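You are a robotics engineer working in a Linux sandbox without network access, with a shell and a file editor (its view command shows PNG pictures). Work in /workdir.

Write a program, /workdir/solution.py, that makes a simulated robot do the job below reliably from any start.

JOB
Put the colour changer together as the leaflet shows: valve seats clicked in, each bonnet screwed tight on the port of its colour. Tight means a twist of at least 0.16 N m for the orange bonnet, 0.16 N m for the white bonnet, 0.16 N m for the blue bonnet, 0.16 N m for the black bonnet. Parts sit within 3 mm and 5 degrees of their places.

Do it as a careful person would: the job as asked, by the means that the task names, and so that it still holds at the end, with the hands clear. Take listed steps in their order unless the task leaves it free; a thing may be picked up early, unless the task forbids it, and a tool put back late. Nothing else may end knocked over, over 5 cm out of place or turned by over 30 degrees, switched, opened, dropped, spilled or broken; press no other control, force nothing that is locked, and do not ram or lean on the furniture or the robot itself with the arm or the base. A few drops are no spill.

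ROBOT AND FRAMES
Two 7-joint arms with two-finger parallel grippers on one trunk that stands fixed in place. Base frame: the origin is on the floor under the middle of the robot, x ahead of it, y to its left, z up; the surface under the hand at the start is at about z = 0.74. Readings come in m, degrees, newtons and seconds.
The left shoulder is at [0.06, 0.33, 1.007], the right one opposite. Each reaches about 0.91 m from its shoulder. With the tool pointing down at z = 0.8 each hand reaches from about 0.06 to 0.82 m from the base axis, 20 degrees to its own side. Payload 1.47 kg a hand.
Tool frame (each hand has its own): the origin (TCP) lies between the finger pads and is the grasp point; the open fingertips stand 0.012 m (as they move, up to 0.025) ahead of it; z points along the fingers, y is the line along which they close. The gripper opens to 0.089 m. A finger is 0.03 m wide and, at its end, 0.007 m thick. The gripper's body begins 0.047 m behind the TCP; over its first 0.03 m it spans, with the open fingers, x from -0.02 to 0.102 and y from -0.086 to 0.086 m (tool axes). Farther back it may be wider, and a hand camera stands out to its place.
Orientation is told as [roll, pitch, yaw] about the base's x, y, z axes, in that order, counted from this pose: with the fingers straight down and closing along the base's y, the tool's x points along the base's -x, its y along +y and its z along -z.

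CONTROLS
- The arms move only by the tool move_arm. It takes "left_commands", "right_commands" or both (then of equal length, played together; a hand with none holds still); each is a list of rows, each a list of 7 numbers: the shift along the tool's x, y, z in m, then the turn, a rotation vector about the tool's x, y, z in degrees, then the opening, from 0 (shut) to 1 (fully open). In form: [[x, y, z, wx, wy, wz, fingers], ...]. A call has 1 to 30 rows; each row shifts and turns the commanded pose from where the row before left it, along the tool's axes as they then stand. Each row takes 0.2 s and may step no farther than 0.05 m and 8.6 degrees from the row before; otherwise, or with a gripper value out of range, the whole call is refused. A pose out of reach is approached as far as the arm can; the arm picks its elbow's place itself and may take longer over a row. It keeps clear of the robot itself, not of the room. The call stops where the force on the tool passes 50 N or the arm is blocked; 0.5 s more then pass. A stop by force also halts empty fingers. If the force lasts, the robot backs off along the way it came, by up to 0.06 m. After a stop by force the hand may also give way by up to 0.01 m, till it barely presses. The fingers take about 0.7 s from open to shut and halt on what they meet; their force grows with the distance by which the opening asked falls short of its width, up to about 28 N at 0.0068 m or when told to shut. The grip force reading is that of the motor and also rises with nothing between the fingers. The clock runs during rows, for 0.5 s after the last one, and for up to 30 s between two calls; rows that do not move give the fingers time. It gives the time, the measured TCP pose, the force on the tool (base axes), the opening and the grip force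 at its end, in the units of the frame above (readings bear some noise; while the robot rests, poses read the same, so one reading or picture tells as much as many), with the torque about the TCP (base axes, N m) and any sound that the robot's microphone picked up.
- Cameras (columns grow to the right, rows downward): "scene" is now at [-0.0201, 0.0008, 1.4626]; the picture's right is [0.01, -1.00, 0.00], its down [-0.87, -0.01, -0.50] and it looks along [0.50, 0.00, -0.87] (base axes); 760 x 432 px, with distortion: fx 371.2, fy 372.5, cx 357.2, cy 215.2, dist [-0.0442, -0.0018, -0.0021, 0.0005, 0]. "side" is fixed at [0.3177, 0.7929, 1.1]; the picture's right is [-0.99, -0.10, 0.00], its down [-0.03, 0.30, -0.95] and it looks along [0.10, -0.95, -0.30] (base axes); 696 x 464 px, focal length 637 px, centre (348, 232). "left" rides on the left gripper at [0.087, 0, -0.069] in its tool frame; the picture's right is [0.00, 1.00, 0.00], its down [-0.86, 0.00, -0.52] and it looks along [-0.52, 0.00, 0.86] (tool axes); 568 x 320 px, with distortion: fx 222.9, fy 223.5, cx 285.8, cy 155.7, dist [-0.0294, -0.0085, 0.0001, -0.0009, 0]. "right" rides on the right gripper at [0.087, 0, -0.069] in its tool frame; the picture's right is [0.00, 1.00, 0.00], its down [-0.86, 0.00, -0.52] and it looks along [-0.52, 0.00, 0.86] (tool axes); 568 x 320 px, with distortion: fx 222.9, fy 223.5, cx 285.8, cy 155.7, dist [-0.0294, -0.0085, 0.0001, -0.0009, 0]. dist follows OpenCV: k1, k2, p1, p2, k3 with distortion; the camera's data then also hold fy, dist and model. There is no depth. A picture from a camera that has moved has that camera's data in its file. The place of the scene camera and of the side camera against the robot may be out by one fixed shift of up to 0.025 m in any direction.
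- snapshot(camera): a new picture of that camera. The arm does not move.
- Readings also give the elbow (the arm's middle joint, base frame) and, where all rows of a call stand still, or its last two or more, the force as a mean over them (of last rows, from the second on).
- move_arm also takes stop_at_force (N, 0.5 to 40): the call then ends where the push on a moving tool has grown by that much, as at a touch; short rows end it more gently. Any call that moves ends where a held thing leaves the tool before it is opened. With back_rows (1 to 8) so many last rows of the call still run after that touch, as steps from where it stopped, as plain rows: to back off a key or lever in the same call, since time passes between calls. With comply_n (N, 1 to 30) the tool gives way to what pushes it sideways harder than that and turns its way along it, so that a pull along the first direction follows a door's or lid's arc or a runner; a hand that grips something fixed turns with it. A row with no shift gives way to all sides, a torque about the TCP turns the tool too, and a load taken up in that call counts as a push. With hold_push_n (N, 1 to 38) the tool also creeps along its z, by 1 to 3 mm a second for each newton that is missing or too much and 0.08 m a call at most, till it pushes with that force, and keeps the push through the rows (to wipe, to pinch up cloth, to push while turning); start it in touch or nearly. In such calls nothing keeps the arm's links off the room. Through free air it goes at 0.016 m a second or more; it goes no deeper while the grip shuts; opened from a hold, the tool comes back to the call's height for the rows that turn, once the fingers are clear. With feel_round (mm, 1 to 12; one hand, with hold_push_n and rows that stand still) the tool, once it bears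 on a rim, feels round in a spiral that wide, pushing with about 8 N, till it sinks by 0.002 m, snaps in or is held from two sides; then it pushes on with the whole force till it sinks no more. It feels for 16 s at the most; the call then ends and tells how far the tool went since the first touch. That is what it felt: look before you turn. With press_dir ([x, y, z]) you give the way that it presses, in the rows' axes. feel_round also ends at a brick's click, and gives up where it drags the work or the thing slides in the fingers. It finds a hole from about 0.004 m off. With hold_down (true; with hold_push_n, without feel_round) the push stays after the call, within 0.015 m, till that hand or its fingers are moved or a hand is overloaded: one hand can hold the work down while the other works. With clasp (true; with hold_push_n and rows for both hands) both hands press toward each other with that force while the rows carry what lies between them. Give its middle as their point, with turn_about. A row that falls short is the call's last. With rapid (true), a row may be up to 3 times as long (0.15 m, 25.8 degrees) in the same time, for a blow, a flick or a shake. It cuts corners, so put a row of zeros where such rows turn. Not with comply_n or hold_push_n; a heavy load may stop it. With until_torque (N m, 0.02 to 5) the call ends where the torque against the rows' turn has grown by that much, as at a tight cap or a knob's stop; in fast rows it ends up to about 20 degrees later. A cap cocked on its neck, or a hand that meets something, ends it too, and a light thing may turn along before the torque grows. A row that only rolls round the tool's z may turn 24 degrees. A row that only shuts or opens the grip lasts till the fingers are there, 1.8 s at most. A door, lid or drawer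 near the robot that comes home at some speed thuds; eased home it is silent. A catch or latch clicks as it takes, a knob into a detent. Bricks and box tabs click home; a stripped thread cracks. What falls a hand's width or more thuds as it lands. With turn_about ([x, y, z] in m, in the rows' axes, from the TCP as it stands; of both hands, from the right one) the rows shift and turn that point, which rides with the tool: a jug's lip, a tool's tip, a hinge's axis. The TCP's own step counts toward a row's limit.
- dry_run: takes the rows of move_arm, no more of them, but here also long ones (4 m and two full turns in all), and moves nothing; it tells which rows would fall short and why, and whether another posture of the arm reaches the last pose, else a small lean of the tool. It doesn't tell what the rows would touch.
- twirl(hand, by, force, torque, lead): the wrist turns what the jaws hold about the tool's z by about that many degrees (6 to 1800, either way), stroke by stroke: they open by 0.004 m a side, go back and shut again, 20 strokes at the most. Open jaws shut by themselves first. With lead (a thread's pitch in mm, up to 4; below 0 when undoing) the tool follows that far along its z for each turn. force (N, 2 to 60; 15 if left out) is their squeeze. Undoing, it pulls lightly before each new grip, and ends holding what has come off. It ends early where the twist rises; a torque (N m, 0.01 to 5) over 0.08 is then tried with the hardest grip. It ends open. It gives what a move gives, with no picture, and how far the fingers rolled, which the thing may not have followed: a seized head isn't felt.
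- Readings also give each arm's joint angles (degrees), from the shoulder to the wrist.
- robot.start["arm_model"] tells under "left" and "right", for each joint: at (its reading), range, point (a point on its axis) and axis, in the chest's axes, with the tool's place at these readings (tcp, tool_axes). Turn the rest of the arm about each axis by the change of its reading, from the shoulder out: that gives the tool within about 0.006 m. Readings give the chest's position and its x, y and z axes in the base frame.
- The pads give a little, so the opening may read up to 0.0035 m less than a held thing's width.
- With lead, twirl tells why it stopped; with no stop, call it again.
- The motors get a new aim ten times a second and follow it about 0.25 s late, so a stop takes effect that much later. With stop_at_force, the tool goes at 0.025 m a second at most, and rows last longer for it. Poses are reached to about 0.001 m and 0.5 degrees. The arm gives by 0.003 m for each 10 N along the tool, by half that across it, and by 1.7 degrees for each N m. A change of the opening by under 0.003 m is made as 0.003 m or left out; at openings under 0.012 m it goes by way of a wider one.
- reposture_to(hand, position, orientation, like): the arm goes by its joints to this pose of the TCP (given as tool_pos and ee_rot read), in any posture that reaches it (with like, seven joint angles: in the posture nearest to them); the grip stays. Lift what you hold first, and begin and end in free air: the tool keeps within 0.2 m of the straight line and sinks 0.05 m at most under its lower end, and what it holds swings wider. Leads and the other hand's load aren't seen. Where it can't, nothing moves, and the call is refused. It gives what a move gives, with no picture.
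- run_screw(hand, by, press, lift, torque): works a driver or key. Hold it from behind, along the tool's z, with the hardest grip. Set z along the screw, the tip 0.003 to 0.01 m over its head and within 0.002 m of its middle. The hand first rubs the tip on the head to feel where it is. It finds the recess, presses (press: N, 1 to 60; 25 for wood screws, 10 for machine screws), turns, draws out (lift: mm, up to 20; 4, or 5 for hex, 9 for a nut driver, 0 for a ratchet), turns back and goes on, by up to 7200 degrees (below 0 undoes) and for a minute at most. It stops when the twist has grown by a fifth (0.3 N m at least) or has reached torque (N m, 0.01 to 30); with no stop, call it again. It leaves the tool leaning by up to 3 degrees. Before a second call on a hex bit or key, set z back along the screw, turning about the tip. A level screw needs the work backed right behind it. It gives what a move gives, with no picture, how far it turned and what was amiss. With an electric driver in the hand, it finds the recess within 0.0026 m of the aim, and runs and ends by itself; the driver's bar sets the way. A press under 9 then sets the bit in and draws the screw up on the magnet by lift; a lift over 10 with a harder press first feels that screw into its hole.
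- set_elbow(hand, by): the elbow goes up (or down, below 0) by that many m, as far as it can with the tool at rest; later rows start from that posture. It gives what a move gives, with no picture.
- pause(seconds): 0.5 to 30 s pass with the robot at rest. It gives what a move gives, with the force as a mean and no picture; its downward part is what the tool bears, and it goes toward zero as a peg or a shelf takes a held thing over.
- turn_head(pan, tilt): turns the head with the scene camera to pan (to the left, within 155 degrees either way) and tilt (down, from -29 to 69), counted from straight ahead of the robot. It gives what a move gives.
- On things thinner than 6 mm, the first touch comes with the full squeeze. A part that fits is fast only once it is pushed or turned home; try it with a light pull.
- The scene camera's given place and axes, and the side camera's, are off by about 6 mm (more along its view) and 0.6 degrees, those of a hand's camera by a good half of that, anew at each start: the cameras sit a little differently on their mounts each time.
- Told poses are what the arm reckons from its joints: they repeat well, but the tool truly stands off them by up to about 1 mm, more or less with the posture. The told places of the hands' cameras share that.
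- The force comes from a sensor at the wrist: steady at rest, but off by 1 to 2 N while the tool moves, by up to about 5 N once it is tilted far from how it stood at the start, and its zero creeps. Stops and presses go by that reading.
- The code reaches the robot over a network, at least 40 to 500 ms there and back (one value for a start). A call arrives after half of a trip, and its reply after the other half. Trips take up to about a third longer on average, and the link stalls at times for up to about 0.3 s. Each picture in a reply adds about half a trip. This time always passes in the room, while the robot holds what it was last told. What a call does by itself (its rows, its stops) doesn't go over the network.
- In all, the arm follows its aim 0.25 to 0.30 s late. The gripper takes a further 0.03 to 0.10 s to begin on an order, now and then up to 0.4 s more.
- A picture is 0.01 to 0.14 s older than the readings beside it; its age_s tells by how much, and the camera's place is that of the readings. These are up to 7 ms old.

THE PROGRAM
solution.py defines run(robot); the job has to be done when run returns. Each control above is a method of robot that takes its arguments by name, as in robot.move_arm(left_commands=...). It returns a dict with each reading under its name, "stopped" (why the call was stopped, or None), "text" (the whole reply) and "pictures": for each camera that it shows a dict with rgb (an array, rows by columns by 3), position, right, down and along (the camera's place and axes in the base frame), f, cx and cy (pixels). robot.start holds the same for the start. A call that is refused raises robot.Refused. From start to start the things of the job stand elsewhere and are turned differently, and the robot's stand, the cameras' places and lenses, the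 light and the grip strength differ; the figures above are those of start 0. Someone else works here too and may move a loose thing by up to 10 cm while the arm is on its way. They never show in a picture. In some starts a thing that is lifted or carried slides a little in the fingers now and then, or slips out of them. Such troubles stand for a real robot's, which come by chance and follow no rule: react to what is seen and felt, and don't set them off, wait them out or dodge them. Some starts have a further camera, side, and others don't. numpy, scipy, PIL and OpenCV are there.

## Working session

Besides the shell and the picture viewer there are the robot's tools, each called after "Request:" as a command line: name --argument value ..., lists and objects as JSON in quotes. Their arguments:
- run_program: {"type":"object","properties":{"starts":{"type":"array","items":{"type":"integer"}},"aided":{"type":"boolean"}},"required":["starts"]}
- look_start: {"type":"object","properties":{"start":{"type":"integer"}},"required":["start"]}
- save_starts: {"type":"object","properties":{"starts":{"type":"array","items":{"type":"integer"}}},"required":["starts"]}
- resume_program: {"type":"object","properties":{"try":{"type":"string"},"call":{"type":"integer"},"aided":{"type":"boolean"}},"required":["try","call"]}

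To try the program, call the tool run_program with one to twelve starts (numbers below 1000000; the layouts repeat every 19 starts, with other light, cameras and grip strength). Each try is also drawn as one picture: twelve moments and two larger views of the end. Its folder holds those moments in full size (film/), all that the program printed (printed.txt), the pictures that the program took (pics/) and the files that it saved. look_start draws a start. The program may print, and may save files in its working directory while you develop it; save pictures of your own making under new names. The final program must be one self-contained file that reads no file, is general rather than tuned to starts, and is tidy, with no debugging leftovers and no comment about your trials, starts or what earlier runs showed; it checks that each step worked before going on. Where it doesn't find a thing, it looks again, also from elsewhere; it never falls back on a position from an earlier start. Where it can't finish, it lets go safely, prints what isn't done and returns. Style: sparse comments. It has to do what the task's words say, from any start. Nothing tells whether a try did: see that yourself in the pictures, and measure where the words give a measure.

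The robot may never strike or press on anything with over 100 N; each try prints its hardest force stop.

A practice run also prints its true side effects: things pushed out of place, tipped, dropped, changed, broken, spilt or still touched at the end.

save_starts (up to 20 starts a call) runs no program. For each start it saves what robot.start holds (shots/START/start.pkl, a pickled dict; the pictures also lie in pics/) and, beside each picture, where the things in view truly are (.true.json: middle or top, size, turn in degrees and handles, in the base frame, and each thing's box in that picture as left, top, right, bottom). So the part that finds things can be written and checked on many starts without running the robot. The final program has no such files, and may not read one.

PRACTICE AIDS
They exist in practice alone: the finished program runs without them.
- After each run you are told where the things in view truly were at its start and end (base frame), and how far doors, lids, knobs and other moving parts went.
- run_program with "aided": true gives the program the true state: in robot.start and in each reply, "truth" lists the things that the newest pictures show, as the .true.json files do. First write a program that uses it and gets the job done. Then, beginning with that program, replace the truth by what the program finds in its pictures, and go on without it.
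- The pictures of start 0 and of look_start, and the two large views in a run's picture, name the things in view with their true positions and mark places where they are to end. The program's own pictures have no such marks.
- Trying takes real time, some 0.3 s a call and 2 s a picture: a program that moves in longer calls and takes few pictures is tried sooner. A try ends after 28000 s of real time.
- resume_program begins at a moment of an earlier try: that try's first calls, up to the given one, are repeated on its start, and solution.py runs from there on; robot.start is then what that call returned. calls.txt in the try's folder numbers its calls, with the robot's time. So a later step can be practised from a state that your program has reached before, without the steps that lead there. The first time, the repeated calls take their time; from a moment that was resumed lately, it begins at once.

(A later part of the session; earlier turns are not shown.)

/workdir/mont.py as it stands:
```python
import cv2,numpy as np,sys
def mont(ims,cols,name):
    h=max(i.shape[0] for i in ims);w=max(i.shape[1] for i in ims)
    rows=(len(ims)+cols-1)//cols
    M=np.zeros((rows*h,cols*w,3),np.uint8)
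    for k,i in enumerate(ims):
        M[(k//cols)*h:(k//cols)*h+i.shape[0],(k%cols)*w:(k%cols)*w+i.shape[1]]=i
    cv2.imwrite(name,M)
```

```bash
cd /workdir; cat src/30_scene.py src/40_arm.py
```

```text
# ---------------------------------------------------------------- the fixed things

@dataclass
class Fixture:
    """Something that stands level: its middle and its turn in radians."""
    centre: np.ndarray
    yaw: float
    score: float = 0.0

    @property
    def axes(self):
        return spin(UP * self.yaw)

    def local(self, points):
        return (points - self.centre) @ self.axes

    def world(self, points):
        return np.asarray(points) @ self.axes.T + self.centre

    def nudged(self, x):
        return Fixture(self.centre + x[:3], self.yaw + x[3], self.score)

    def port(self, name):
        return self.world([0, PORTS[name], 0])


def box_corners(low, high):
    return np.array(list(itertools.product(*zip(low, high))), float)


def ring_outline(view, manifold):
    """The coloured rings round the ports, in the manifold's frame, less what the necks hide."""
    eye = manifold.local(view.place)
    rings = []
    for name, offset in PORTS.items():
        out, middle = circle(40), np.array([0, offset, 0])
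        points = middle + 23 * MM * out
        lifted = points + (eye - points) * (NECK_TOP - BLOCK_TOP) / eye[2]
        ring = Outline(points, out, np.full(40, PAINT[name]), np.full(40, ANY))
        rings.append(ring.only(np.linalg.norm((lifted - middle)[:, :2], axis=1) > 16 * MM))
    return joined(rings)


def stand_outline(view=None, stand=None):
    corners = np.array([[-45, -75, 0], [45, -75, 0], [45, 75, 0], [-45, 75, 0]]) * MM
    return joined([straight_edge(corners[i], corners[(i + 1) % 4], 24 if i % 2 else 14, WHITE) for i in range(4)])


def leaflet_outline(view=None, leaflet=None):
    """Its foot and the start of its sides; x points away from its face."""
    foot = straight_edge(np.array([0, 0.21, 0]), np.array([0, -0.21, 0]), 60, WHITE)
    rise = np.linspace(0.01, 0.1, 12)[:, None] * [np.sin(LEAFLET_LEAN), 0, np.cos(LEAFLET_LEAN)]
    sides = [Outline(rise + [0, 0.21 * s, 0], np.tile([0, s, 1e-6], (12, 1)), np.full(12, WHITE), np.full(12, ANY))
             for s in (-1, 1)]
    return joined([foot] + sides)


def scan(view, outline_of, guess, span, turns, gap):
    """The best place for a fixture within span of a guess, over some turns in degrees."""
    middle = view.pixels(guess.centre)
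    count = int(span / view.pixel_size(guess.centre) / gap) + 1
    shifts = np.array(list(itertools.product(np.arange(-count, count + 1) * gap, repeat=2)))
    best = Fixture(guess.centre, guess.yaw, -1)
    for turn in turns:
        yaw = guess.yaw + np.radians(turn)
        fit = view.match(outline_of(view, guess).moved(spin(UP * yaw), guess.centre), gap, shifts)
        if fit.max() > best.score:
            best = Fixture(view.on_level(middle + shifts[fit.argmax()], guess.centre[2]), yaw, fit.max())
    return best


def fixture_edges(view, outline_of, fixture, reach):
    outline = outline_of(view, fixture)
    return (outline.points, *view.edges(outline.moved(fixture.axes, fixture.centre), reach))


def settle(view, outline_of, fixture, reaches=(4, 2, 1.5), spread=(0.01, 0.01, 0.3 * MM, 0.05)):
    """Fits a fixture to the edges in a picture."""
    x = np.zeros(4)
    for reach in reaches:
        points, uv, normal, weight = fixture_edges(view, outline_of, fixture.nudged(x), reach)
        x = solve(lambda y: (((view.pixels(fixture.nudged(y).world(points)) - uv) * normal).sum(1), weight),
                  spread, x, 3)
    fitted = fixture.nudged(x)
    fitted.score = view.match(outline_of(view, fitted).moved(fitted.axes, fitted.centre))[0]
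    return fitted


def top_view(view, colour, z, step):
    """A colour gate mapped onto a level plane over the bench, with the cells' places."""
    x, y = np.meshgrid(np.arange(0.12, 0.9, step), np.arange(-0.5, 0.55, step), indexing="ij")
    cells = np.stack([x, y, 0 * x + z], -1)
    uv = view.pixels(cells)
    return lookup(view.gate(colour, 1.3), uv) * lookup(view.clear, uv), cells


def find_manifold(view):
    step = 2 * MM
    r = np.hypot(*np.mgrid[-13:14, -13:14]) * step
    ring, core = ((r > 15 * MM) & (r < 23 * MM)).astype(np.float32), (r < 9 * MM).astype(np.float32)
    rings = {}
    for name, hollow, weight in (("orange", 0.7, 1), ("white", 0.3, 0.4), ("blue", 0.7, 1), ("black", 0, 0.4)):
        plane, cells = top_view(view, PAINT[name], BLOCK_TOP, step)
        rings[name] = weight * cv2.filter2D(plane, -1, ring / ring.sum() - hollow * core / core.sum())
    best = Fixture(np.zeros(3), 0, -1)
    for yaw in np.radians(np.arange(-60, 60, 1.5)):
        total = sum(cv2.warpAffine(rings[name], np.array([[1, 0, -offset * np.cos(yaw) / step],
                                                          [0, 1, offset * np.sin(yaw) / step]]), plane.shape[::-1])
                    for name, offset in PORTS.items())
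        if total.max() > best.score:
            best = Fixture(cells[np.unravel_index(total.argmax(), total.shape)], yaw, total.max())
    return settle(view, ring_outline, best, (2, 1.5)) if best.score > 1 else None


def calibrate(views, manifolds, known=np.zeros(6)):
    """A hand camera's mounting error and the manifold's place, from sights of its rings."""
    spread = [3 * MM] * 3 + [0.008] * 3 + [0.03, 0.03, 0.5 * MM, 0.05]
    guess = Fixture(np.mean([m.centre for m in manifolds], 0) * [1, 1, 0] + UP * BLOCK_TOP,
                    np.mean([m.yaw for m in manifolds]))
    x = np.r_[known, np.zeros(4)]
    for reach in (2, 2, 1.5):
        sights = [fixture_edges(v, ring_outline, m, reach) for v, m in zip(views, manifolds)]

        def residuals(y):
            r = []
            for view, (points, uv, normal, _) in zip(views, sights):
                view.mount(y[:6])
                r.append(((view.pixels(guess.nudged(y[6:]).world(points)) - uv) * normal).sum(1))
            return np.concatenate(r), 0.3 * np.concatenate([s[3] for s in sights])

        x = solve(residuals, spread, x, 8)
        r, weight = residuals(x)
        manifolds = [settle(v, ring_outline, guess.nudged(x[6:]), (2,)) for v in views]
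    return x[:6], guess.nudged(x[6:]), np.median(np.abs(r[weight > 0.1]))


# ---------------------------------------------------------------- the arms

FULL_OPENING = 0.089
DOWN = np.diag([-1.0, 1.0, -1.0])


class Setback(Exception):
    """A step did not go as planned; the work has to be looked at again."""


def fingertip(width):
    """How far the fingertips stand ahead of the TCP."""
    return np.interp(width, [0, 0.009, 0.027, 0.045, 0.054, 0.071, 0.089],
                     [0.0243, 0.025, 0.025, 0.0236, 0.022, 0.0184, 0.0122])


def finger_boxes(width):
    tip, y = fingertip(width), width / 2
    return [((-0.015, y, tip - 0.018), (0.015, y + 0.007, tip)),
            ((-0.015, y, tip - 0.052), (0.015, y + 0.013, tip - 0.016)),
            ((-0.019, y, tip - 0.085), (0.019, y + 0.036, tip - 0.055))]


@functools.lru_cache(maxsize=None)
def hand_points(width):
    """Points on the surface of the fingers, the gripper, its camera and the wrist, in the tool's frame."""
    def skin(low, high, pitch):
        grid = np.array(list(itertools.product(*(np.linspace(a, b, int(np.ceil((b - a) / pitch)) + 1)
                                                 for a, b in zip(low, high)))))
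        return grid[(np.isclose(grid, low) | np.isclose(grid, high)).any(1)]

    finger = np.concatenate([skin(*box, pitch) for box, pitch in zip(finger_boxes(width), (0.009, 0.015, 0.02))])
    wrist = [circle(10) * 0.05 + UP * z for z in np.arange(-0.3, -0.15, 0.035)]
    return np.concatenate([finger, finger * [1, -1, 1], *wrist,
                           skin((-0.037, -0.055, -0.15), (0.037, 0.055, -0.078), 0.028),
                           skin((0.066, -0.018, -0.092), (0.102, 0.018, -0.05), 0.021)])


@dataclass
class Pose:
    place: np.ndarray
    axes: np.ndarray

    def shifted(self, shift):
        return Pose(self.place + shift, self.axes)

    def raised(self, height):
        return self.shifted(UP * height)

    def at_least(self, z):
        return self.raised(max(0.0, z - self.place[2]))

    def world(self, points):
        return points @ self.axes.T + self.place

    def split(self):
        """The axes as a lean from straight down (a rotation vector) after a yaw in degrees."""
        lean = np.cross(-UP, self.axes[:, 2])
        lean = unit(lean) * np.arctan2(np.linalg.norm(lean), -self.axes[2, 2])
        upright = spin(-lean) @ self.axes @ DOWN
        return lean, np.degrees(np.arctan2(upright[1, 0], upright[0, 0]))


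def pointing_down(yaw, lean=np.zeros(3)):
    return spin(lean) @ spin(UP * np.radians(yaw)) @ DOWN


def rows_along(start, poses, opening, step=0.04):
    rows = []
    for pose in poses:
        turn = Rotation.from_matrix(start.axes.T @ pose.axes).as_rotvec()
        shift = pose.place - start.place
        count = int(max(1, np.ceil(np.linalg.norm(shift) / step), np.ceil(np.degrees(np.linalg.norm(turn)) / 8.3)))
        for i in range(count):
            axes = start.axes @ spin(turn * i / count)
            rows.append([*(shift @ axes / count), *np.degrees(turn / count), opening / FULL_OPENING])
        start = pose
    return np.array(rows).tolist()


class Arm:
    def __init__(self, robot, side):
        self.robot, self.side = robot, side
        self.outward = 1 if side == "left" else -1
        model, chest = robot.start["arm_model"][side], np.array(robot.start["chest position"])
        axes = np.array(robot.start["chest axes"], float)
        self.zero, self.limits = np.array(model["at"]), np.array(model["range"])
        self.pivots, self.hinges = np.array(model["point"]) @ axes + chest, unit(np.array(model["axis"]) @ axes)
        self.tool = Pose(np.array(model["tcp"]) @ axes + chest,
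                         Rotation.from_matrix((np.array(model["tool_axes"]) @ axes).T).as_matrix())
        self.opening = FULL_OPENING
        self.mount_error = None
        self.held = None
        self.read(robot.start)

    def read(self, reply):
        self.pose = Pose(np.array(reply[self.side + "_tool_pos"], float),
                         Rotation.from_euler("xyz", reply[self.side + "_ee_rot"], degrees=True).as_matrix() @ DOWN)
        self.width = reply[self.side + "_gripper_width"]
        self.joints = np.array(reply[self.side + "_joint angles"], float)
        self.force = np.array(reply[self.side + "_ft_force"], float)
        self.twist = reply[self.side + "_wrist_torque"][2]
        return reply

    def forward(self, joints):
        """The tool's pose, and each joint's point and axis."""
        axes, shift, pivots, hinges = np.eye(3), np.zeros(3), np.empty((7, 3)), np.empty((7, 3))
        for i, angle in enumerate(np.radians(joints - self.zero)):
            pivots[i], hinges[i] = axes @ self.pivots[i] + shift, axes @ self.hinges[i]
            axes = axes @ spin(self.hinges[i] * angle)
            shift = pivots[i] - axes @ self.pivots[i]
        return Pose(axes @ self.tool.place + shift, axes @ self.tool.axes), pivots, hinges

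    def distance(self, point):
        return np.linalg.norm((point - self.pivots[0])[:2])

    def bearing(self, point):
        return np.degrees(np.arctan2(*(point - self.pivots[0])[1::-1]))

    def roll(self, pose):
        """The wrist's roll, from 0 to 360 between its end stops."""
        return (pose.split()[1] - self.bearing(pose.place)) % 360

    def posture(self, pose, margin=12):
        """Joint angles with the elbow up for a pose, or None where it lies too near a limit."""
        sense = self.hinges[0, 2]
        joints = np.array([sense * self.bearing(pose.place), 0, 0, 120, 0, 60, sense * (180 - self.roll(pose))])
        for _ in range(40):
            now, pivots, hinges = self.forward(joints)
            error = np.r_[pose.place - now.place, 0.3 * cv2.Rodrigues(pose.axes @ now.axes.T)[0][:, 0]]
            if np.linalg.norm(error) < 0.2 * MM:
                inside = (joints > self.limits[:, 0] + margin) & (joints < self.limits[:, 1] - margin)
                above_bench = pivots[4, 2] > TABLE + 0.085 and pivots[4, 0] > 0.14
                return joints if inside.all() and joints[3] > 15 + margin and above_bench else None
            J = np.vstack([np.cross(hinges, now.place - pivots).T, 0.3 * hinges.T])
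            J[:, 2] = 0
            change = np.degrees(J.T @ np.linalg.solve(J @ J.T + 1e-5 * np.eye(6), error))
            joints = joints + change / max(1, np.abs(change).max() / 20)
        return None

    def glide(self, start, end):
        """Poses on the straight line between two, rolling the way that the wrist's stops allow."""
        leans, rolls = np.array([start.split()[0], end.split()[0]]), np.array([self.roll(start), self.roll(end)])
        count = int(max(np.linalg.norm(end.place - start.place) / 0.04, abs(rolls[1] - rolls[0]) / 7.5,
                        np.degrees(np.linalg.norm(leans[1] - leans[0])) / 7.5)) + 1
        poses = []
        for t in np.arange(1, count + 1) / count:
            mix = np.array([1 - t, t])
            place = mix @ [start.place, end.place]
            poses.append(Pose(place, pointing_down(mix @ rolls + self.bearing(place), mix @ leans)))
        return poses

    def send(self, rows, **options):
        for i in range(0, len(rows), 30):
            reply = self.read(self.robot.move_arm(**{self.side + "_commands": rows[i:i + 30]}, **options))
            if reply["stopped"]:
                break
        self.check_held(reply)
        return reply

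    def check_held(self, reply):
        if self.held and (self.width < self.held.width - 6 * MM or "left the tool" in (reply["stopped"] or "")):
            name, self.held = self.held.kind.name, None
            raise Setback(f"the {name} slipped out of the {self.side} hand")

    def can_follow(self, poses):
        rows = rows_along(self.pose, poses, self.opening)
        if len(rows) > 30:
            rows = []
            start = self.pose
            for pose in poses[(len(poses) - 1) % (len(poses) // 30 + 1)::len(poses) // 30 + 1]:
                turn = Rotation.from_matrix(start.axes.T @ pose.axes).as_rotvec(degrees=True)
                rows.append([*((pose.place - start.place) @ start.axes), *turn, self.opening / FULL_OPENING])
                start = pose
        return f"{self.side} hand would fall short" not in self.robot.dry_run(
            **{self.side + "_commands": np.array(rows).tolist()})

    def follow(self, poses, step=0.04):
        reply = self.send(rows_along(self.pose, poses, self.opening, step))
        if (reply["stopped"] or np.linalg.norm(self.pose.place - poses[-1].place) > 8 * MM
                or angle_between(self.pose.axes, poses[-1].axes) > 4):
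            raise Setback(f"the {self.side} hand did not get there: {reply['stopped'] or 'out of reach'}")

    def settle_at(self, pose, within=0.4 * MM):
        for _ in range(3):
            if np.linalg.norm(self.pose.place - pose.place) < within and angle_between(self.pose.axes, pose.axes) < 0.5:
                break
            self.follow([pose], 0.02)

    def swing_to(self, pose, joints):
        reply = self.read(self.robot.reposture_to(
            hand=self.side, position=pose.place.tolist(), like=joints.tolist(),
            orientation=Rotation.from_matrix(pose.axes @ DOWN).as_euler("xyz", degrees=True).tolist()))
        self.check_held(reply)

    def lower(self, depth, force):
        """Goes straight down till it touches or has gone that far, and tells whether it touched."""
        rows = rows_along(self.pose, [self.pose.raised(-depth)], self.opening, 0.005)
        return bool(self.send(rows, stop_at_force=force)["stopped"])

    def lift(self, height, step=0.03):
        self.send(rows_along(self.pose, [self.pose.raised(height)], self.opening, step))

    def still(self, count):
        return [[0, 0, 0, 0, 0, 0, self.opening / FULL_OPENING]] * count

    def press(self, force, rows=10, **options):
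        return self.send(self.still(rows), hold_push_n=force, press_dir=(-self.pose.axes[2]).tolist(), **options)

    def set_fingers(self, opening):
        self.opening, self.held = min(opening, FULL_OPENING), None
        self.send(self.still(1))
```

```bash
cd /workdir; cat src/50_world.py src/60_plan.py
```

```text
# ---------------------------------------------------------------- what is where

MANIFOLD_BOXES = (((-0.041, -0.146, -0.048), (0.041, 0.146, -0.039)), ((-0.025, -0.125, -0.048), (0.025, 0.125, 0)),
                  ((0, -0.1, -0.048), (0.04, 0.1, -0.018)))
STAND_BOX = (-0.045, -0.075, -0.01), (0.045, 0.075, 0)
STAND_POSTS = np.array([[x, y, 0] for x in (-0.024, 0.024) for y in (-0.05, 0, 0.05)])
GOOD_MATCH = 0.3


def box_distance(points, low, high):
    out = np.maximum(np.subtract(low, points), points - high)
    return np.linalg.norm(np.maximum(out, 0), axis=1) + np.minimum(out.max(1), 0)


def cylinder_distance(points, centre, axis, radius, half):
    offset = points - centre
    along = offset @ axis
    out, beyond = np.sqrt(np.maximum((offset ** 2).sum(1) - along ** 2, 0)) - radius, np.abs(along) - half
    return np.hypot(np.maximum(out, 0), np.maximum(beyond, 0)) + np.minimum(np.maximum(out, beyond), 0)


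def part_points(part, grow=0.0):
    rims = [circle(12) * (r * MM + grow) + UP * (z * MM + np.sign(z) * grow)
            for low, high, r, _, _ in part.kind.tubes for z in (low, high)]
    return np.concatenate(rims) @ frame(part.axis, heading(0)).T + part.centre


class World:
    def __init__(self):
        self.manifold = self.leaflet = self.stand = None
        self.loose = []
        self.fitted = {port: [] for port in PORTS}
        self.bench_edge = self.bare_cells = None

    def home(self, kind, port):
        return Part(kind, self.manifold.port(port) * [1, 1, 0] + UP * (TABLE + kind.home * MM), UP)

    def shift(self, by):
        for thing in filter(None, [self.manifold, self.leaflet, self.stand, *self.loose]):
            thing.centre = thing.centre + by
        self.bench_edge, self.bare_cells = self.bench_edge + by[:2], self.bare_cells + by

    def fitted_parts(self):
        return [self.home(kind, port) for port, kinds in self.fitted.items() for kind in kinds]

    def missing(self, kind):
        return kind.count - sum(kind in kinds for kinds in self.fitted.values())

    def leaflet_distance(self, points):
        x, y, z = self.leaflet.local(points).T
        return np.max([z * np.sin(LEAFLET_LEAN) - x * np.cos(LEAFLET_LEAN), np.abs(y) - 0.21, z - 0.265, x - 0.2], 0)

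    def room(self, points, skip=None):
        """Each point's distance from everything on the bench but one part."""
        room = self.leaflet_distance(points) - 8 * MM
        robot_side = np.maximum(points[:, 0] - 0.18, points[:, 2] - TABLE - 0.06)
        room = np.minimum(room, robot_side + 0.02 * (points[:, 0] > 0.18))
        low = points[:, 2] < TABLE + 0.14
        p = points[low]
        if not len(p):
            return room
        near = [box_distance(self.manifold.local(p), *box) for box in MANIFOLD_BOXES]
        cylinders = [(self.manifold.port(port), UP, 13.5 * MM, NECK_TOP - BLOCK_TOP) for port in PORTS]
        cylinders += [(q.centre, q.axis, q.kind.radius + MM, q.kind.half) for q in self.loose + self.fitted_parts()
                      if q is not skip]
        if self.stand:
            near.append(box_distance(self.stand.local(p), *STAND_BOX))
            cylinders += [(post, UP, 5 * MM, 24 * MM) for post in self.stand.world(STAND_POSTS)]
        first, last = p.min(0) - 0.08, p.max(0) + 0.08
        near += [cylinder_distance(p, *c) for c in cylinders if (c[0] > first).all() and (c[0] < last).all()]
        room[low] = np.minimum(room[low], np.min(near, 0))
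        return room

    def floors(self, point):
        """The heights of the level surfaces that may carry a part seen at a point."""
        floors = [TABLE]
        if self.stand and (np.abs(self.stand.local(point)[:2]) < [0.05, 0.08]).all():
            floors = [STAND_TOP] + floors * int((np.abs(self.stand.local(point)[:2]) > [0.03, 0.06]).any())
        return floors

    def on_bench(self, points):
        normals = unit(np.roll(self.bench_edge, -1, 0) - self.bench_edge) @ [[0, 1], [-1, 0]]
        return ((points[..., None, :2] - self.bench_edge) * normals).sum(-1).min(-1)

    def paint_manifold(self, view, mask):
        for box in MANIFOLD_BOXES:
            view.cover(mask, self.manifold.world(box_corners(*box)), 1)
        for port in PORTS:
            view.cover(mask, self.manifold.port(port) + 13.5 * MM * circle(12) + UP * 12 * MM, 1)
        for part in self.fitted_parts():
            view.cover(mask, part_points(part, 1.5 * MM), 1)

    def work_area(self, view):
        """The pixels in which a loose part may show."""
        rows, columns = np.mgrid[:view.height:4, :view.width:4]
        ground = view.on_level(np.stack([columns, rows], -1) + 1.5, TABLE + 0.015).reshape(-1, 3)
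        beside = self.manifold.local(ground)
        inside = ((self.on_bench(ground) > -0.012) & (self.leaflet_distance(ground) > 0.008)
                  & (np.abs(beside[:, 1]) < 0.48) & (beside[:, 0] < 0.12))
        area = cv2.resize(inside.reshape(rows.shape).astype(np.float32), None, fx=4, fy=4,
                          interpolation=cv2.INTER_NEAREST)
        return area[:view.height, :view.width] * view.clear

    def detect(self, view, kinds=KINDS, least=GOOD_MATCH):
        """The loose parts that a picture shows."""
        taken = np.zeros_like(view.clear)
        self.paint_manifold(view, taken)
        allowed = self.work_area(view) * (1 - taken)
        candidates = []
        for kind in kinds:
            for uv in seeds(view, kind, allowed, 2 * self.missing(kind) + 3 * (self.missing(kind) > 0)):
                floors = self.floors(view.on_level(uv, TABLE + 0.02))
                poses = [pose for floor in floors for pose in rests(kind, floor)]
                candidates += search(view, kind, uv, poses)[:1]
            if self.stand and kind in (NEEDLE, SPRING) and self.missing(kind):
                rise, hidden = (22 * MM, 23 * MM) if kind is NEEDLE else (10 * MM, -1 * MM)
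                for post in self.stand.world(STAND_POSTS):
                    if lookup(view.clear, view.pixels(post[None] + UP * rise))[0]:
                        part = refine(Part(kind, post + UP * rise, UP, sunk_to=STAND_TOP + hidden), [view])
                        candidates += [part] * int(np.linalg.norm((part.centre - post)[:2]) < 6 * MM)
        found = []
        for part in sorted(candidates, key=lambda p: -p.merit - 6 * p.kind.half):
            body = np.zeros_like(taken)
            view.cover(body, part_points(part), 1)
            if (part.score > least and (body * taken).sum() < 0.45 * body.sum()
                    and sum(p.kind is part.kind for p in found) < self.missing(part.kind)):
                taken = np.maximum(taken, body)
                found.append(part)
        return found

    def update(self, view):
        """Takes over what a close picture shows, and drops what it should show but doesn't."""
        if self.stand:
            stand = settle(view, stand_outline, self.stand, (6, 3, 2))
            if stand.score > GOOD_MATCH and lookup(view.clear, view.pixels(stand.world(STAND_POSTS))).sum() > 3:
                self.stand = stand
        found = [p for p in self.detect(view) if np.linalg.norm(p.centre - view.place) < 0.36]
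        kept = []
        for old in self.loose:
            replaced = any(np.linalg.norm(old.centre - p.centre) < 0.02 for p in found)
            plain = (np.linalg.norm(old.centre - view.place) < 0.27
                     and lookup(view.clear, view.pixels(part_points(old, 4 * MM))).min() > 0.5)
            gone = plain and lookup(view.gate(BENCH, 1.3), view.pixels(part_points(old, -3 * MM))).mean() > 0.7
            if not replaced and not gone:
                kept.append(old)
        self.loose = found + kept
        return found

    def find_leaflet(self, view):
        guess = Fixture(self.manifold.world([0.1, 0, TABLE - BLOCK_TOP]), self.manifold.yaw)
        view.clear, clear = view.clear.copy(), view.clear
        hidden = np.zeros_like(clear)
        self.paint_manifold(view, hidden)
        view.clear *= 1 - hidden
        leaflet = settle(view, leaflet_outline, scan(view, leaflet_outline, guess, 0.14, np.arange(-30, 31, 2), 2.6))
        view.clear = clear
        self.leaflet = leaflet

    def find_stand(self, view):
        step = 4 * MM
        pale, cells = top_view(view, WHITE, STAND_TOP, step)
        flat = cells.reshape(-1, 3)
        usable = ((self.on_bench(flat) > 0) & (self.leaflet.local(flat)[:, 0] < -0.01)
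                  & (box_distance(self.manifold.local(flat) * [1, 1, 0], (-0.04, -0.14, -1), (0.1, 0.14, 1)) > 0))
        patch = cv2.blur(pale * usable.reshape(pale.shape), (19, 19))
        guess = Fixture(cells[np.unravel_index(patch.argmax(), patch.shape)], 0.0)
        stand = settle(view, stand_outline, scan(view, stand_outline, guess, 0.06, np.arange(-90, 90, 4), 2.6))
        self.stand = stand if stand.score > 0.2 else None

    def find_bench(self, view):
        step = 4 * MM
        bench, cells = top_view(view, BENCH, TABLE, step)
        bench = cv2.morphologyEx((cv2.blur(bench, (3, 3)) > 0.5).astype(np.uint8), cv2.MORPH_OPEN, np.ones((3, 3)))
        count, labels, stats, _ = cv2.connectedComponentsWithStats(cv2.dilate(bench, np.ones((7, 7))))
        bench *= labels == 1 + stats[1:, cv2.CC_STAT_AREA].argmax()
        hull = cv2.convexHull(cells[bench > 0][:, :2].astype(np.float32))
        self.bench_edge = cv2.approxPolyDP(hull, 3 * MM, True)[:, 0].astype(float)
        return bench, cells

    def take_survey(self, view):
        """Everything on the bench, from a picture of the whole of it."""
        if self.leaflet is None:
            self.find_leaflet(view)
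        bench, cells = self.find_bench(view)
        self.find_stand(view)
        self.loose = self.detect(view, least=0.22)
        known = np.zeros_like(view.clear)
        for part in self.loose:
            view.cover(known, part_points(part, 8 * MM), 1)
        bare = ((bench > 0) | (lookup(known, view.pixels(cells)) > 0.5)).astype(np.uint8)
        bare = cv2.morphologyEx(bare, cv2.MORPH_CLOSE, np.ones((6, 6)))
        space = cv2.distanceTransform(np.pad(bare, 1), cv2.DIST_L2, 5)[1:-1, 1:-1] * 4 * MM
        self.bare_cells = cells[::3, ::3][space[::3, ::3] > 0.035]


# ---------------------------------------------------------------- grips and plans

@dataclass(eq=False)
class Grip:
    """Where a held part sits in the tool's frame."""
    kind: Kind
    centre: np.ndarray
    axis: np.ndarray
    width: float
    slant: float        # degrees between the part's axis and the way back along the fingers
    cost: float = 0.0

    @property
    def lengthwise(self):
        return abs(self.axis[1]) > 0.9

    def part(self, pose):
        return Part(self.kind, pose.world(self.centre), pose.axes @ self.axis)

    def pose(self, part, closing):
        """The tool's pose on a part, with the fingers closing as nearly as can be along a way."""
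        if self.lengthwise:
            axes = frame(part.axis, UP) @ frame(self.axis, -UP).T
        else:
            axes = frame(part.axis, closing) @ frame(self.axis, heading(90)).T
        return Pose(part.centre - axes @ self.centre, axes)

    def poses(self, part):
        """All poses on a part in which the fingers point downward or level."""
        if part.kind is SPRING and part.axis[2] < -0.5:
            part = Part(SPRING, part.centre, -part.axis)
        if abs(part.axis[2]) > 0.9:
            ways = [] if self.lengthwise else [heading(a) for a in range(0, 360, 15)]
        else:
            ways = [np.cross(UP, part.axis) * s for s in ((1,) if self.lengthwise else (1, -1))]
        parts = [part] + [Part(SPRING, part.centre, -part.axis)] * (part.kind is SPRING and len(ways) == 2)
        poses = [self.pose(p, way) for p in parts for way in ways]
        return [pose for pose in poses if pose.axes[2, 2] < -0.25 + 0.3 * (part.tilt < 10)]


@functools.lru_cache(maxsize=None)
def grips(kind):
    width, (low, high) = 2 * kind.radius, kind.hold
    tip, radius = fingertip(width), kind.radius / MM
    found = [Grip(kind, np.array([0, 0, tip + (high - kind.bite) * MM]), -UP, width, 0)]
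    for slant in (20, 35, 45, -45, 55, -55, -70, 70, 80, 90, -90, 110, -110, 135, -135, 160, -160):
        axis = heading(0, slant - 90)
        side = heading(0, slant) * np.sign(slant)
        corners = np.array([[x, 0, tip / MM] for x in (-15, 15)])
        for beyond, lowest in itertools.product({radius - 2.5, min(radius - 2.5, 6), min(radius - 2.5, 10)},
                                                np.arange(high - 8, -kind.half / MM - 14, -4)):
            centre = side * ((corners @ side).max() - beyond) + axis * ((corners @ axis).min() - lowest)
            line = centre + np.outer(np.arange(low + 0.25, high, 0.5), axis)
            contact = 0.5 * ((np.abs(line[:, 0]) < 14) & (line[:, 2] < tip / MM - 1.5)
                             & (line[:, 2] > tip / MM - 32)).sum()
            if contact >= 6.5:
                found.append(Grip(kind, centre * MM, axis, width, slant,
                                  0.3 + 0.1 * (min(18, high - low) - min(contact, 18)) + 0.05 * (radius - beyond)))
    length = 2 * kind.half
    for side, shift in itertools.product((1, -1), (0, 0.009, -0.009)):
        found.append(Grip(kind, np.array([shift, 0, fingertip(length) - min(kind.radius - 2.5 * MM, 7 * MM)]),
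                          heading(90) * side, length, 90, 2 + 50 * abs(shift)))
    return found


@dataclass
class Move:
    """A part's way from where it rests to a port or to another place on the bench."""
    arm: Arm
    grip: Grip
    opening: float
    take: Pose
    put: Pose = None
    into_port: bool = False
    cost: float = 0.0


MOUTHS = {SEAT: 60, NEEDLE: 72, SPRING: 90, STRAINER: 60}
LEAST_DEPTH = {SEAT: 4, NEEDLE: 12, SPRING: 6, STRAINER: 10}


def mouth(kind):
    """The height at which a part's lower end meets what it goes into or over."""
    return TABLE + MOUTHS.get(kind, 60) * MM


class Planner:
    def __init__(self, world, arms):
        self.world, self.arms = world, arms

    def room(self, pose, opening, skip=None, lifts=(0, 0.012, 0.03, 0.06)):
        """The hand's least distance from things on its way down to a pose; below 0 where it can't go."""
        points = pose.world(hand_points(round(opening, 3)))
        over = points[:, 2] - TABLE - np.where(np.linalg.norm(points - pose.place, axis=1) > 0.045, 6 * MM, 1.5 * MM)
        if over.min() < 0:
            return over.min()
        return self.world.room(np.concatenate([points + UP * lift for lift in lifts]), skip).min() - 1 * MM

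    def strain(self, arm, pose, lift=0.07):
        """How awkward a pose is for an arm; None where it can't take it and rise from it."""
        if arm.distance(pose.place - 0.25 * pose.axes[:, 2]) > 0.74:
            return None
        low, high = arm.posture(pose), arm.posture(pose.raised(lift), 6)
        if low is None or high is None:
            return None
        near_limit = np.minimum(low - arm.limits[:, 0], arm.limits[:, 1] - low)
        return float(ramp(near_limit, 35, 10).sum() + 2 * ramp(low[3], 65, 30) + ramp(np.abs(low[5]), 30, 5))

    def takes(self, part, slants):
        """The clear ways to take a part, the roomiest first."""
        found = []
        for grip in grips(part.kind):
            for pose in grip.poses(part) if slants(grip) else ():
                for gap in (5.5 * MM, 3 * MM):
                    room = self.room(pose, grip.width + 2 * gap, part)
                    if room > 0:
                        cost = grip.cost + 2 * ramp(room, 12 * MM, 0) + 1.5 * (gap < 4 * MM)
                        found.append((cost, grip, grip.width + 2 * gap, pose))
                    if room > 3 * MM or room < -4 * MM:
                        break
        return sorted(found, key=lambda f: f[0])

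    def port_poses(self, grip, port, skip):
        """The clear poses that bring a held part home or well into its port, with their costs."""
        kind, found = grip.kind, []
        home = self.world.home(kind, port)
        spare = mouth(kind) - home.at(-kind.half / MM)[2] - LEAST_DEPTH.get(kind, 12) * MM
        for pose in grip.poses(home):
            for short in np.unique(np.linspace(0, max(spare, 0), 3)):
                room = self.room(pose.raised(short), grip.width + 6 * MM, skip, (0, 0.02, 0.05))
                if room > 0:
                    found.append((ramp(room, 8 * MM, 0) + 150 * short, pose.raised(short)))
                    break
        return found

    def spots(self, part, port, arms, count=7):
        """Free places on the bench that these arms reach, the handiest first."""
        cells = self.world.bare_cells
        room = self.world.room(cells + UP * 0.006, part)
        cost = (3 * np.linalg.norm(cells - part.centre, axis=1) + 2 * ramp(room, 0.07, 0.025)
                + 2 * np.linalg.norm(cells - self.world.manifold.port(port), axis=1)
                + 2 * ramp(self.world.on_bench(cells), 0.11, 0.04)
                + 2 * ramp(self.world.leaflet_distance(cells), 0.15, 0.05))
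        usable = room > part.kind.radius + 0.008
        for arm in arms:
            reach = np.linalg.norm((cells - arm.pivots[0])[:, :2], axis=1)
            usable &= (reach > 0.27) & (reach < 0.66)
            cost += 2 * ramp(reach, 0.58, 0.68)
        chosen = []
        for cell in cells[usable][np.argsort(cost[usable])]:
            if all(np.linalg.norm(cell - other) > 0.05 for other in chosen):
                chosen.append(cell)
                if len(chosen) == count:
                    break
        return chosen

    def fitters(self, kind, port):
        """The arms that can work on a port from above."""
        home = self.world.home(kind, port)
        return [arm for arm in self.arms if any(
            self.strain(arm, pose, 0.05) is not None for pose in grips(kind)[0].poses(home)[::6])]

    def best_move(self, takes, puts_for, arms, into_port, tries=40):
        """Pairs a way to take a part with a way to put it; puts_for gives (cost, pose) for a grip."""
        best, puts_for = None, functools.lru_cache(maxsize=None)(puts_for)
        strains = {}
        for cost, grip, opening, take in takes:
            if best and (cost > best.cost or tries <= 0):
                break
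            for arm in arms if puts_for(grip) else ():
                strain = self.strain(arm, take)
                if strain is None:
                    continue
                tries -= 1
                first = (cost + strain + 0.4 * (arm.mount_error is None) + 0.8 * (arm.pose.place[2] > 1.0)
                         + 0.002 * abs(arm.roll(take) - arm.roll(arm.pose)))
                puts = [(extra + 0.005 * abs(arm.roll(put) - arm.roll(take)), put) for extra, put in puts_for(grip)]
                for extra, put in sorted(puts, key=lambda p: p[0]):
                    if best and first + extra > best.cost:
                        break
                    if (arm, id(put)) not in strains:
                        strains[arm, id(put)] = self.strain(arm, put, 0.05)
                    if strains[arm, id(put)] is not None:
                        total = first + extra + strains[arm, id(put)]
                        if not best or total < best.cost:
                            best = Move(arm, grip, opening, take, put, into_port, total)
        return best

    def into_port(self, part, port):
        def allowed(grip):
            if part.kind in MOUTHS:
                return not grip.lengthwise and -50 < grip.slant <= 90 and (grip.slant == 0) == (part.tilt < 25)
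            return grip.slant == 0
        return self.best_move(self.takes(part, allowed), lambda g: self.port_poses(g, port, part), self.arms, True)

    def bench_poses(self, grip, rest, skip, drop):
        """The clear poses that set a held part down as rest, from up to drop above it."""
        found = []
        if self.world.room(part_points(rest), skip).min() > 8 * MM:
            for pose in grip.poses(rest):
                lowest = pose.world(hand_points(round(grip.width, 3)))[:, 2].min()
                over = max(0.0, TABLE + 7 * MM - lowest) * (drop > 0)
                room = self.room(pose.raised(over), grip.width + 8 * MM, skip, (0, 0.03)) if over <= drop else -1
                if room > 3 * MM:
                    found.append((2 * ramp(room, 20 * MM, 0) + 100 * over, pose.raised(over)))
        return found

    def stand_up(self, part, port):
        if part.kind is NEEDLE or part.tilt > 125:
            return None
        takes = self.takes(part, lambda g: not g.lengthwise and (
            g.slant == 0 if part.tilt < 25 else 30 < abs(g.slant) <= 70))
        for spot in self.spots(part, port, self.fitters(part.kind, port)[:1] if takes else ()) if takes else ():
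            rest = Part(part.kind, spot + UP * part.kind.half, UP)
            if np.linalg.norm(rest.centre - part.centre) > 0.04 or part.tilt > 25:
                move = self.best_move(takes, lambda g: self.bench_poses(g, rest, part, 0), self.arms, False, 12)
                if move:
                    return move
        return None

    def lay_down(self, part, port):
        """Lays a part where the next move can be made from."""
        takes = self.takes(part, lambda g: abs(g.slant) >= 45)[:60]
        loose = self.world.loose
        height, slope = part.kind.lying[0]
        for spot in self.spots(part, port, self.fitters(part.kind, port)[:1], 4) if takes else ():
            for direction in (180, 135, 225, 90, 270, 0):
                rest = Part(part.kind, spot + UP * height * MM, heading(direction, slope))
                move = self.best_move(takes, lambda g: self.bench_poses(g, rest, part, 0.025), self.arms, False, 12)
                if move:
                    self.world.loose = [p for p in loose if p is not part] + [rest]
                    onward = self.into_port(rest, port) or self.stand_up(rest, port)
                    self.world.loose = loose
                    if onward:
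                        return move
        return None

    def plan(self, part, port):
        return self.into_port(part, port) or self.stand_up(part, port) or self.lay_down(part, port)
```

```bash
cd /workdir; cat src/70_job.py dev.py t7.py probe2.py
```

```text
# ---------------------------------------------------------------- moving about and looking

class Workplace:
    def __init__(self, robot):
        self.robot = robot
        self.arms = [Arm(robot, side) for side in ("left", "right")]
        self.world = World()
        self.planner = Planner(self.world, self.arms)
        self.bench_colours = {}

    def picture(self, camera):
        picture = self.robot.snapshot(camera=camera)["pictures"][camera]
        colour = bench_colour(picture["rgb"])
        if colour is not None:
            self.bench_colours[camera] = colour
        if camera not in self.bench_colours:
            raise Setback(f"the {camera} camera does not see the bench")
        return View(picture, self.bench_colours[camera])

    def hand_picture(self, arm):
        view = self.picture(arm.side)
        if arm.mount_error is not None:
            view.mount(arm.mount_error)
        for (low, high), side in itertools.product(finger_boxes(arm.width), (1, -1)):
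            corners = box_corners(np.subtract(low, [MM, 0.5 * MM, MM]), np.add(high, MM))
            view.cover(view.clear, arm.pose.world(corners * [1, side, 1]), 0)
        return view

    def clearance(self, arm, poses):
        points = hand_points(round(arm.opening if arm.held is None else arm.width, 3))
        if arm.held:
            points = np.concatenate([points, part_points(Part(arm.held.kind, arm.held.centre, arm.held.axis))])
        points = np.concatenate([pose.world(points) for pose in poses])
        room = points[:, 2].min() - TABLE
        return min(room, self.world.room(points).min()) if self.world.leaflet else room - 0.15

    def route(self, arm, goal, via):
        """Up, across and down, as low as is clear."""
        margin = 0.014 if arm.held else 0.025
        for detour in (0, 0.08, 0.16):
            stops = [*via, goal]
            if detour:
                middle = arm.glide(arm.pose, stops[0])
                stops.insert(0, middle[len(middle) // 2].shifted(np.array([-detour, 0, 0])))
            poses, start = [], arm.pose
            for stop in stops:
                for z in np.arange(start.place[2] if stop is not goal or via else min(start.place[2], goal.place[2]),
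                                   1.12, 0.012):
                    leg = [start.at_least(z)] + arm.glide(start.at_least(z), stop.at_least(z))
                    if self.clearance(arm, leg) > margin:
                        poses, start = poses + leg, leg[-1]
                        break
                else:
                    break
            else:
                return poses + [goal]
        raise Setback(f"no clear way for the {arm.side} hand")

    def travel(self, arm, goal, via=()):
        other = self.arms[arm is self.arms[0]]
        self.park(other)
        self.go(arm, goal, via)

    def go(self, arm, goal, via=()):
        poses = self.route(arm, goal, via)
        if (arm.held or abs(arm.joints[2]) < 35) and arm.can_follow(poses):
            arm.follow(poses)
            return
        for z in np.arange(0.93, 1.1, 0.04):
            start, end = arm.posture(arm.pose.at_least(z), 0), arm.posture(goal.at_least(z), 0)
            if end is None:
                break
            start = arm.joints if start is None else start
            swing = [arm.forward(start + (end - start) * t)[0] for t in np.linspace(0, 1, 15)]
            if self.clearance(arm, swing) > 0.03:
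                arm.lift(max(0.0, z - arm.pose.place[2]))
                try:
                    arm.swing_to(goal.at_least(z), end)
                except self.robot.Refused:
                    break
                arm.follow([goal])
                return
        if not arm.can_follow(poses):
            raise Setback(f"the {arm.side} arm can't get there")
        arm.follow(poses)

    def park(self, arm):
        place = arm.pivots[0] + [0.27, 0.2 * arm.outward, 0.03]
        if np.linalg.norm(arm.pose.place - place) > 0.03:
            roll = np.clip(arm.roll(arm.pose), 60, 300)
            self.go(arm, Pose(place, pointing_down(arm.bearing(place) + roll)))

    def viewpoint(self, arm, target, roll, height, offset=np.zeros(3)):
        """A clear pose with the fingers down over a target, or None."""
        place = target + offset + UP * height
        out = (place - arm.pivots[0]) * [1, 1, 0]
        reach = np.linalg.norm(out)
        place = place + out * (np.clip(reach, 0.22, 0.66) / reach - 1)
        for lift in (0, 0.02, 0.04):
            pose = Pose(place + UP * lift, pointing_down(arm.bearing(place) + roll))
            if (np.linalg.norm((place - target - offset)[:2]) < 0.07 and self.clearance(arm, [pose]) > 0.026
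                    and arm.posture(pose) is not None):
                return pose
        return None

    def look(self, arm, target, roll=None, height=0.1):
        roll = arm.roll(arm.pose) if roll is None else roll
        for other in sorted([np.clip(roll, 25, 335), *range(30, 331, 30)], key=lambda r: abs(r - roll)):
            pose = self.viewpoint(arm, target, other, height)
            if pose:
                self.travel(arm, pose)
                return self.hand_picture(arm)
        raise Setback(f"the {arm.side} hand can't look there")

    def calibrate(self, arm):
        """Looks at the ports from all sides to learn how the hand's camera is mounted."""
        if arm.mount_error is not None:
            return
        world, views, sights = self.world, [], []
        target = min((world.manifold.world([0, y, 0]) for y in (-0.03, 0.03)), key=arm.distance)
        first_time = all(a.mount_error is None for a in self.arms)
        rolls = (30, 30, 100, 170, 240, 310)
        for i, roll in enumerate(rolls if arm.outward > 0 else 360 - np.array(rolls)):
            view = self.look(arm, target - heading(0) * 0.07 * (i == 0), roll, 0.11 + 0.07 * (i == 0))
            sight = scan(view, ring_outline, world.manifold, 0.04 if i == 0 else 0.015, (-2, 0, 2), 5.2)
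            sight = settle(view, ring_outline, sight, (8, 4, 2), (0.01, 0.01, 0.004, 0.05))
            if sight.score > 0.25:
                views.append(view)
                sights.append(sight)
                if first_time and len(views) == 1:
                    shift = (sight.centre - world.manifold.centre) * [1, 1, 0]
                    world.shift(shift)
                    target = target + shift
        if len(views) < 3:
            raise Setback(f"the {arm.side} camera does not make out the ports")
        arm.mount_error, manifold, misfit = calibrate(views, sights)
        arm.manifold = manifold
        if first_time:
            world.shift(manifold.centre - world.manifold.centre)
            world.manifold = manifold

    def survey(self):
        for arm in self.arms:
            self.park(arm)
        world = self.world
        for pan, tilt in ((0, 58), (15, 50), (-15, 50)):
            self.robot.turn_head(pan=pan, tilt=tilt)
            view = self.picture("scene")
            if world.manifold is None:
                seen = find_manifold(view)
            else:
                seen = scan(view, ring_outline, world.manifold, 0.05, (0,), 1.3)
            if seen is not None:
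                seen = settle(view, ring_outline, seen, (2, 1.5), (0.02, 0.02, 0.01, 0.05))
                if world.manifold is None:
                    world.manifold = Fixture(seen.centre * [1, 1, 0] + UP * BLOCK_TOP, seen.yaw)
                view.place = view.place + world.manifold.centre - seen.centre
                world.take_survey(view)
                return view
        raise Setback("the manifold is not to be seen")
import os,pickle,glob,json,time
os.system('/workdir/build.sh')
from full import *
from mont import mont
np.set_printoptions(precision=4,suppress=True,linewidth=200)
BY={k.name:k for k in KINDS}
def tpart(t):
    k=BY[t['name']]; c=np.array(t['centre'],float)
    ax=UP.copy() if t['tilt']<20 else -heading(t['yaw'])
    return Part(k,c,ax)
def data(s): return pickle.load(open(f'/workdir/runs/014_start{s}/data.pkl','rb'))
def mkview(pic):
    return View(pic,bench_colour(pic['rgb']))
COL={ANY:(255,0,255),HOLE:(0,0,255),WHITE:(0,255,0),BLACK:(255,255,0),STEEL:(255,128,0),ORANGE:(0,255,0),BLUE:(0,255,0),YELLOW:(255,0,0),BENCH:(0,255,0)}
def crop(v,centre,outs,half=0.035,size=256,text=''):
    uv=v.pixels(centre); k=size/2/(half/v.pixel_size(centre))
    A=np.array([[k,0,size/2-k*uv[0]],[0,k,size/2-k*uv[1]]])
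    im=cv2.warpAffine(v.rgb[...,::-1].copy(),A,(size,size),flags=cv2.INTER_CUBIC)
    for o in outs:
        for p,c,d in zip(v.pixels(o.points),o.inner,o.outer):
            q=A@[*p,1]; cv2.circle(im,(int(round(q[0])),int(round(q[1]))),1,COL[HOLE if d==HOLE else c],-1)
    cv2.putText(im,text,(2,12),0,.42,(0,0,255)); return im
RUNS=['016_start0']+[f'017_start{s}' for s in (2,3,5,8,11,14)]
def drops(r): return pickle.load(open(f'/workdir/runs/{r}/data.pkl','rb'))
def hview(d):
    v=mkview(d['pic'])
    if d.get('err') is not None: v.mount(d['err'])
    if 'w' in d:
        for (low, high), side in itertools.product(finger_boxes(d['w']), (1, -1)):
            corners = box_corners(np.subtract(low, [MM, 0.5 * MM, MM]), np.add(high, MM))
            v.cover(v.clear, Pose(d['p'],d['R']).world(corners * [1, side, 1]), 0)
    return v
def world_of(D):
    v=mkview(D[0]['pic']); W=World(); m=find_manifold(v); m=settle(v,ring_outline,m,(2,1.5),(.02,.02,.02,.05))
    tm=np.array([min((.488,.538,.588,.638),key=lambda a:abs(a-m.centre[0])),min((-.04,.01,.06,.11),key=lambda a:abs(a-m.centre[1])),BLOCK_TOP])
    if any(d.get('err') is not None for d in D):
        d=[d for d in D if d['tag']=='cal'][1]; q=scan(mkview(d['pic']),ring_outline,m,.04,(0,),5.2).centre; tm[1]=min((-.04,.01,.06,.11),key=lambda a:abs(a-q[1]))
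    sh=tm-m.centre; v.place=v.place+sh; W.manifold=Fixture(tm,0.); W.take_survey(v); return W,v,sh
def judge(v,found,T,tag,ims,stat,far=.3,tol=.008):
    if not T: return
    TT=[t for t in T if t['name'] in BY]; used=set()
    for t in TT:
        c=np.array(t['centre']); k=BY[t['name']]
        m=[p for p in found if p.kind is k and np.linalg.norm(p.centre-c)<tol]
        if m:
            p=m[0]; used.add(id(p)); tl=min(p.tilt,180-p.tilt)-min(t['tilt'],180-t['tilt']) if k is SPRING or 'bonn' in k.name else p.tilt-t['tilt']
            if abs(tl)<25: stat.setdefault(k.name.split()[-1]+' ok',[]).append(p.score); continue
            why='pose'
        else:
            pts=part_points(Part(k,c,UP),.008)
            if np.linalg.norm(c-v.place)>far or lookup(v.clear,v.pixels(pts)).min()<.5: continue
            why='miss'
        stat.setdefault(k.name.split()[-1]+' '+why,[]).append(0)
        near=[p for p in found if np.linalg.norm(p.centre-c)<.03]
        ims.append(crop(v,c,[v.outline_of(p) for p in near],.04,150,f'{tag} {why} {k.name.split()[-1][:3]}{t["tilt"]}'))
    for p in found:
        if id(p) not in used and np.linalg.norm(p.centre-v.place)<far and not any(t['name']==p.kind.name and np.linalg.norm(p.centre-t['centre'])<.03 for t in TT):
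            stat.setdefault(p.kind.name.split()[-1]+' false',[]).append(p.score)
            ims.append(crop(v,p.centre,[v.outline_of(p)],.04,150,f'{tag} F {p.kind.name.split()[-1][:3]}{p.score:.2f}'))
def report(stat):
    for k in sorted(stat): print(k,len(stat[k]),np.percentile(stat[k],[0,10,50,90]).round(2) if max(stat[k]) else '')
from dev import *
import sys
ims=[];stat={}; t0=time.time(); n=0
for r in RUNS:
    D=drops(r); W,v,sh=world_of(D)
    if sys.argv[1]=='s':
        judge(v,W.loose,D[0]['truth'],r[9:],ims,stat,9,.012); print(r,W.leaflet.score,W.stand)
        v=mkview(D[-1]['pic']); v.place=v.place+sh; W.take_survey(v); judge(v,W.loose,D[-1]['truth'],r[9:]+'e',ims,stat,9,.012); n+=2
    else:
        for i,d in enumerate(D):
            if d['tag'] in('pre','close') and i%3==int(sys.argv[2]):
                v=hview(d); W.loose=[]; judge(v,W.update(v),d['truth'],f'{r[9:]}/{i}',ims,stat); n+=1
report(stat); print((time.time()-t0)/n,n); mont(ims[:96],12,'v/a.png')

import pickle,time
np.set_printoptions(precision=4,suppress=True,linewidth=200)
BY={k.name:k for k in KINDS}
def run(robot):
    J=Workplace(robot); D=[]; snap=robot.snapshot; last={}
    class R:
        def __getattr__(s,n): return getattr(robot,n)
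        def snapshot(s,camera):
            r=snap(camera=camera); a=[x for x in J.arms if x.side==camera]
            D.append(dict(cam=camera,tag=last.get('tag'),pic=r['pictures'][camera],truth=r['truth'],**(dict(p=a[0].pose.place,R=a[0].pose.axes,w=a[0].width,err=a[0].mount_error) if a else {}))); last['truth']=r['truth']; return r
        def dry_run(s,**k):
            r=robot.dry_run(**k)
            if 'every row' not in r['text']: print('DRY',r['text'][:330],[(a.pose.place,round(a.roll(a.pose)),a.joints) for a in J.arms if a.side+'_commands' in k])
            return r
        def reposture_to(s,**k):
            try: return robot.reposture_to(**k)
            except robot.Refused as e: print('REF',e,k); raise
    J.robot=R()
    for a in J.arms: a.robot=J.robot
    def truth():
        return [Part(BY[t['name']],np.array(t['centre']),UP.copy() if t['tilt']<20 else -heading(t['yaw'])) for t in last['truth'] if t['name'] in BY]
    try:
        last['tag']='scene0'; J.survey(); W=J.world; T=truth()
        rng=np.random.default_rng(int(T[0].centre.sum()*1e4))
        arm=J.arms[int(W.manifold.centre[1]<0.03)]
        last['tag']='cal'; J.calibrate(arm); print(arm.side,arm.mount_error,W.manifold)
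        W.loose=T
        for kind in (NEEDLE,SPRING,SEAT,STRAINER,NEEDLE,SPRING,SEAT):
            c=[p for p in T if p.kind is kind and arm.distance(p.centre)<.66 and p.tilt<5]
            if not c: continue
            p=c[0]; T.remove(p); W.loose=T+[p]
            tk=[t for t in J.planner.takes(p,lambda g:g.slant==0) if J.planner.strain(arm,t[3])is not None]
            if not tk: continue
            cost,grip,op,pose=min(tk,key=lambda t:t[0]+.003*abs(arm.roll(t[3])-arm.roll(arm.pose)))
            try:
                arm.set_fingers(op); last['tag']='pre'; J.look(arm,p.centre,arm.roll(pose))
                arm.follow([pose.raised(.02)]); arm.lower(.02,8); arm.set_fingers(0); print(kind.name,arm.width)
                if arm.width<grip.width-.005: arm.set_fingers(op); arm.lift(.08); continue
                arm.held=grip; W.loose=T; arm.lift(.04)
                spots=J.planner.spots(p,'white',[arm]); to=spots[rng.integers(len(spots))]
                u=rng.uniform()
                if u<.2 and W.stand: to=W.stand.world([rng.uniform(-.03,.03),rng.uniform(-.06,.06),0])
                elif u<.45: to=W.manifold.world([rng.uniform(-.05,0),rng.uniform(-.08,.08),0])
                to=to*[1,1,0]+UP*(.91 if u<.45 else rng.uniform(.83,.9))
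                g=Pose(to,pointing_down(arm.bearing(to)+arm.roll(arm.pose),rng.normal(0,.12,3)*[1,1,0])); J.travel(arm,g)
                last['tag']='held'; J.hand_picture(arm)
                arm.set_fingers(.06); arm.send(arm.still(6))
            except Setback as e: print(e); arm.set_fingers(.06); arm.lift(.08); to=arm.pose.place
            last['tag']='drop'; J.hand_picture(arm)
            old=[t for t in last['truth'] if t['name']==kind.name and all(np.linalg.norm(q.centre-t['centre'])>.003 for q in T)]
            if old:
                t=min(old,key=lambda t:np.linalg.norm(t['centre']-to)); print('  ->',t['centre'],t['tilt'],t['yaw'],(np.array(t['centre'])-to)[:2])
                T.append(Part(kind,np.array(t['centre']),-heading(t['yaw']))); W.loose=T
                for k in range(2):
                    try: last['tag']='close'; J.look(arm,np.array(t['centre']),(arm.roll(arm.pose)+140*k)%360,.085)
                    except Setback as e: print(e)
        last['tag']='scene1'; J.survey()
    finally: pickle.dump(D,open('data.pkl','wb'))
```

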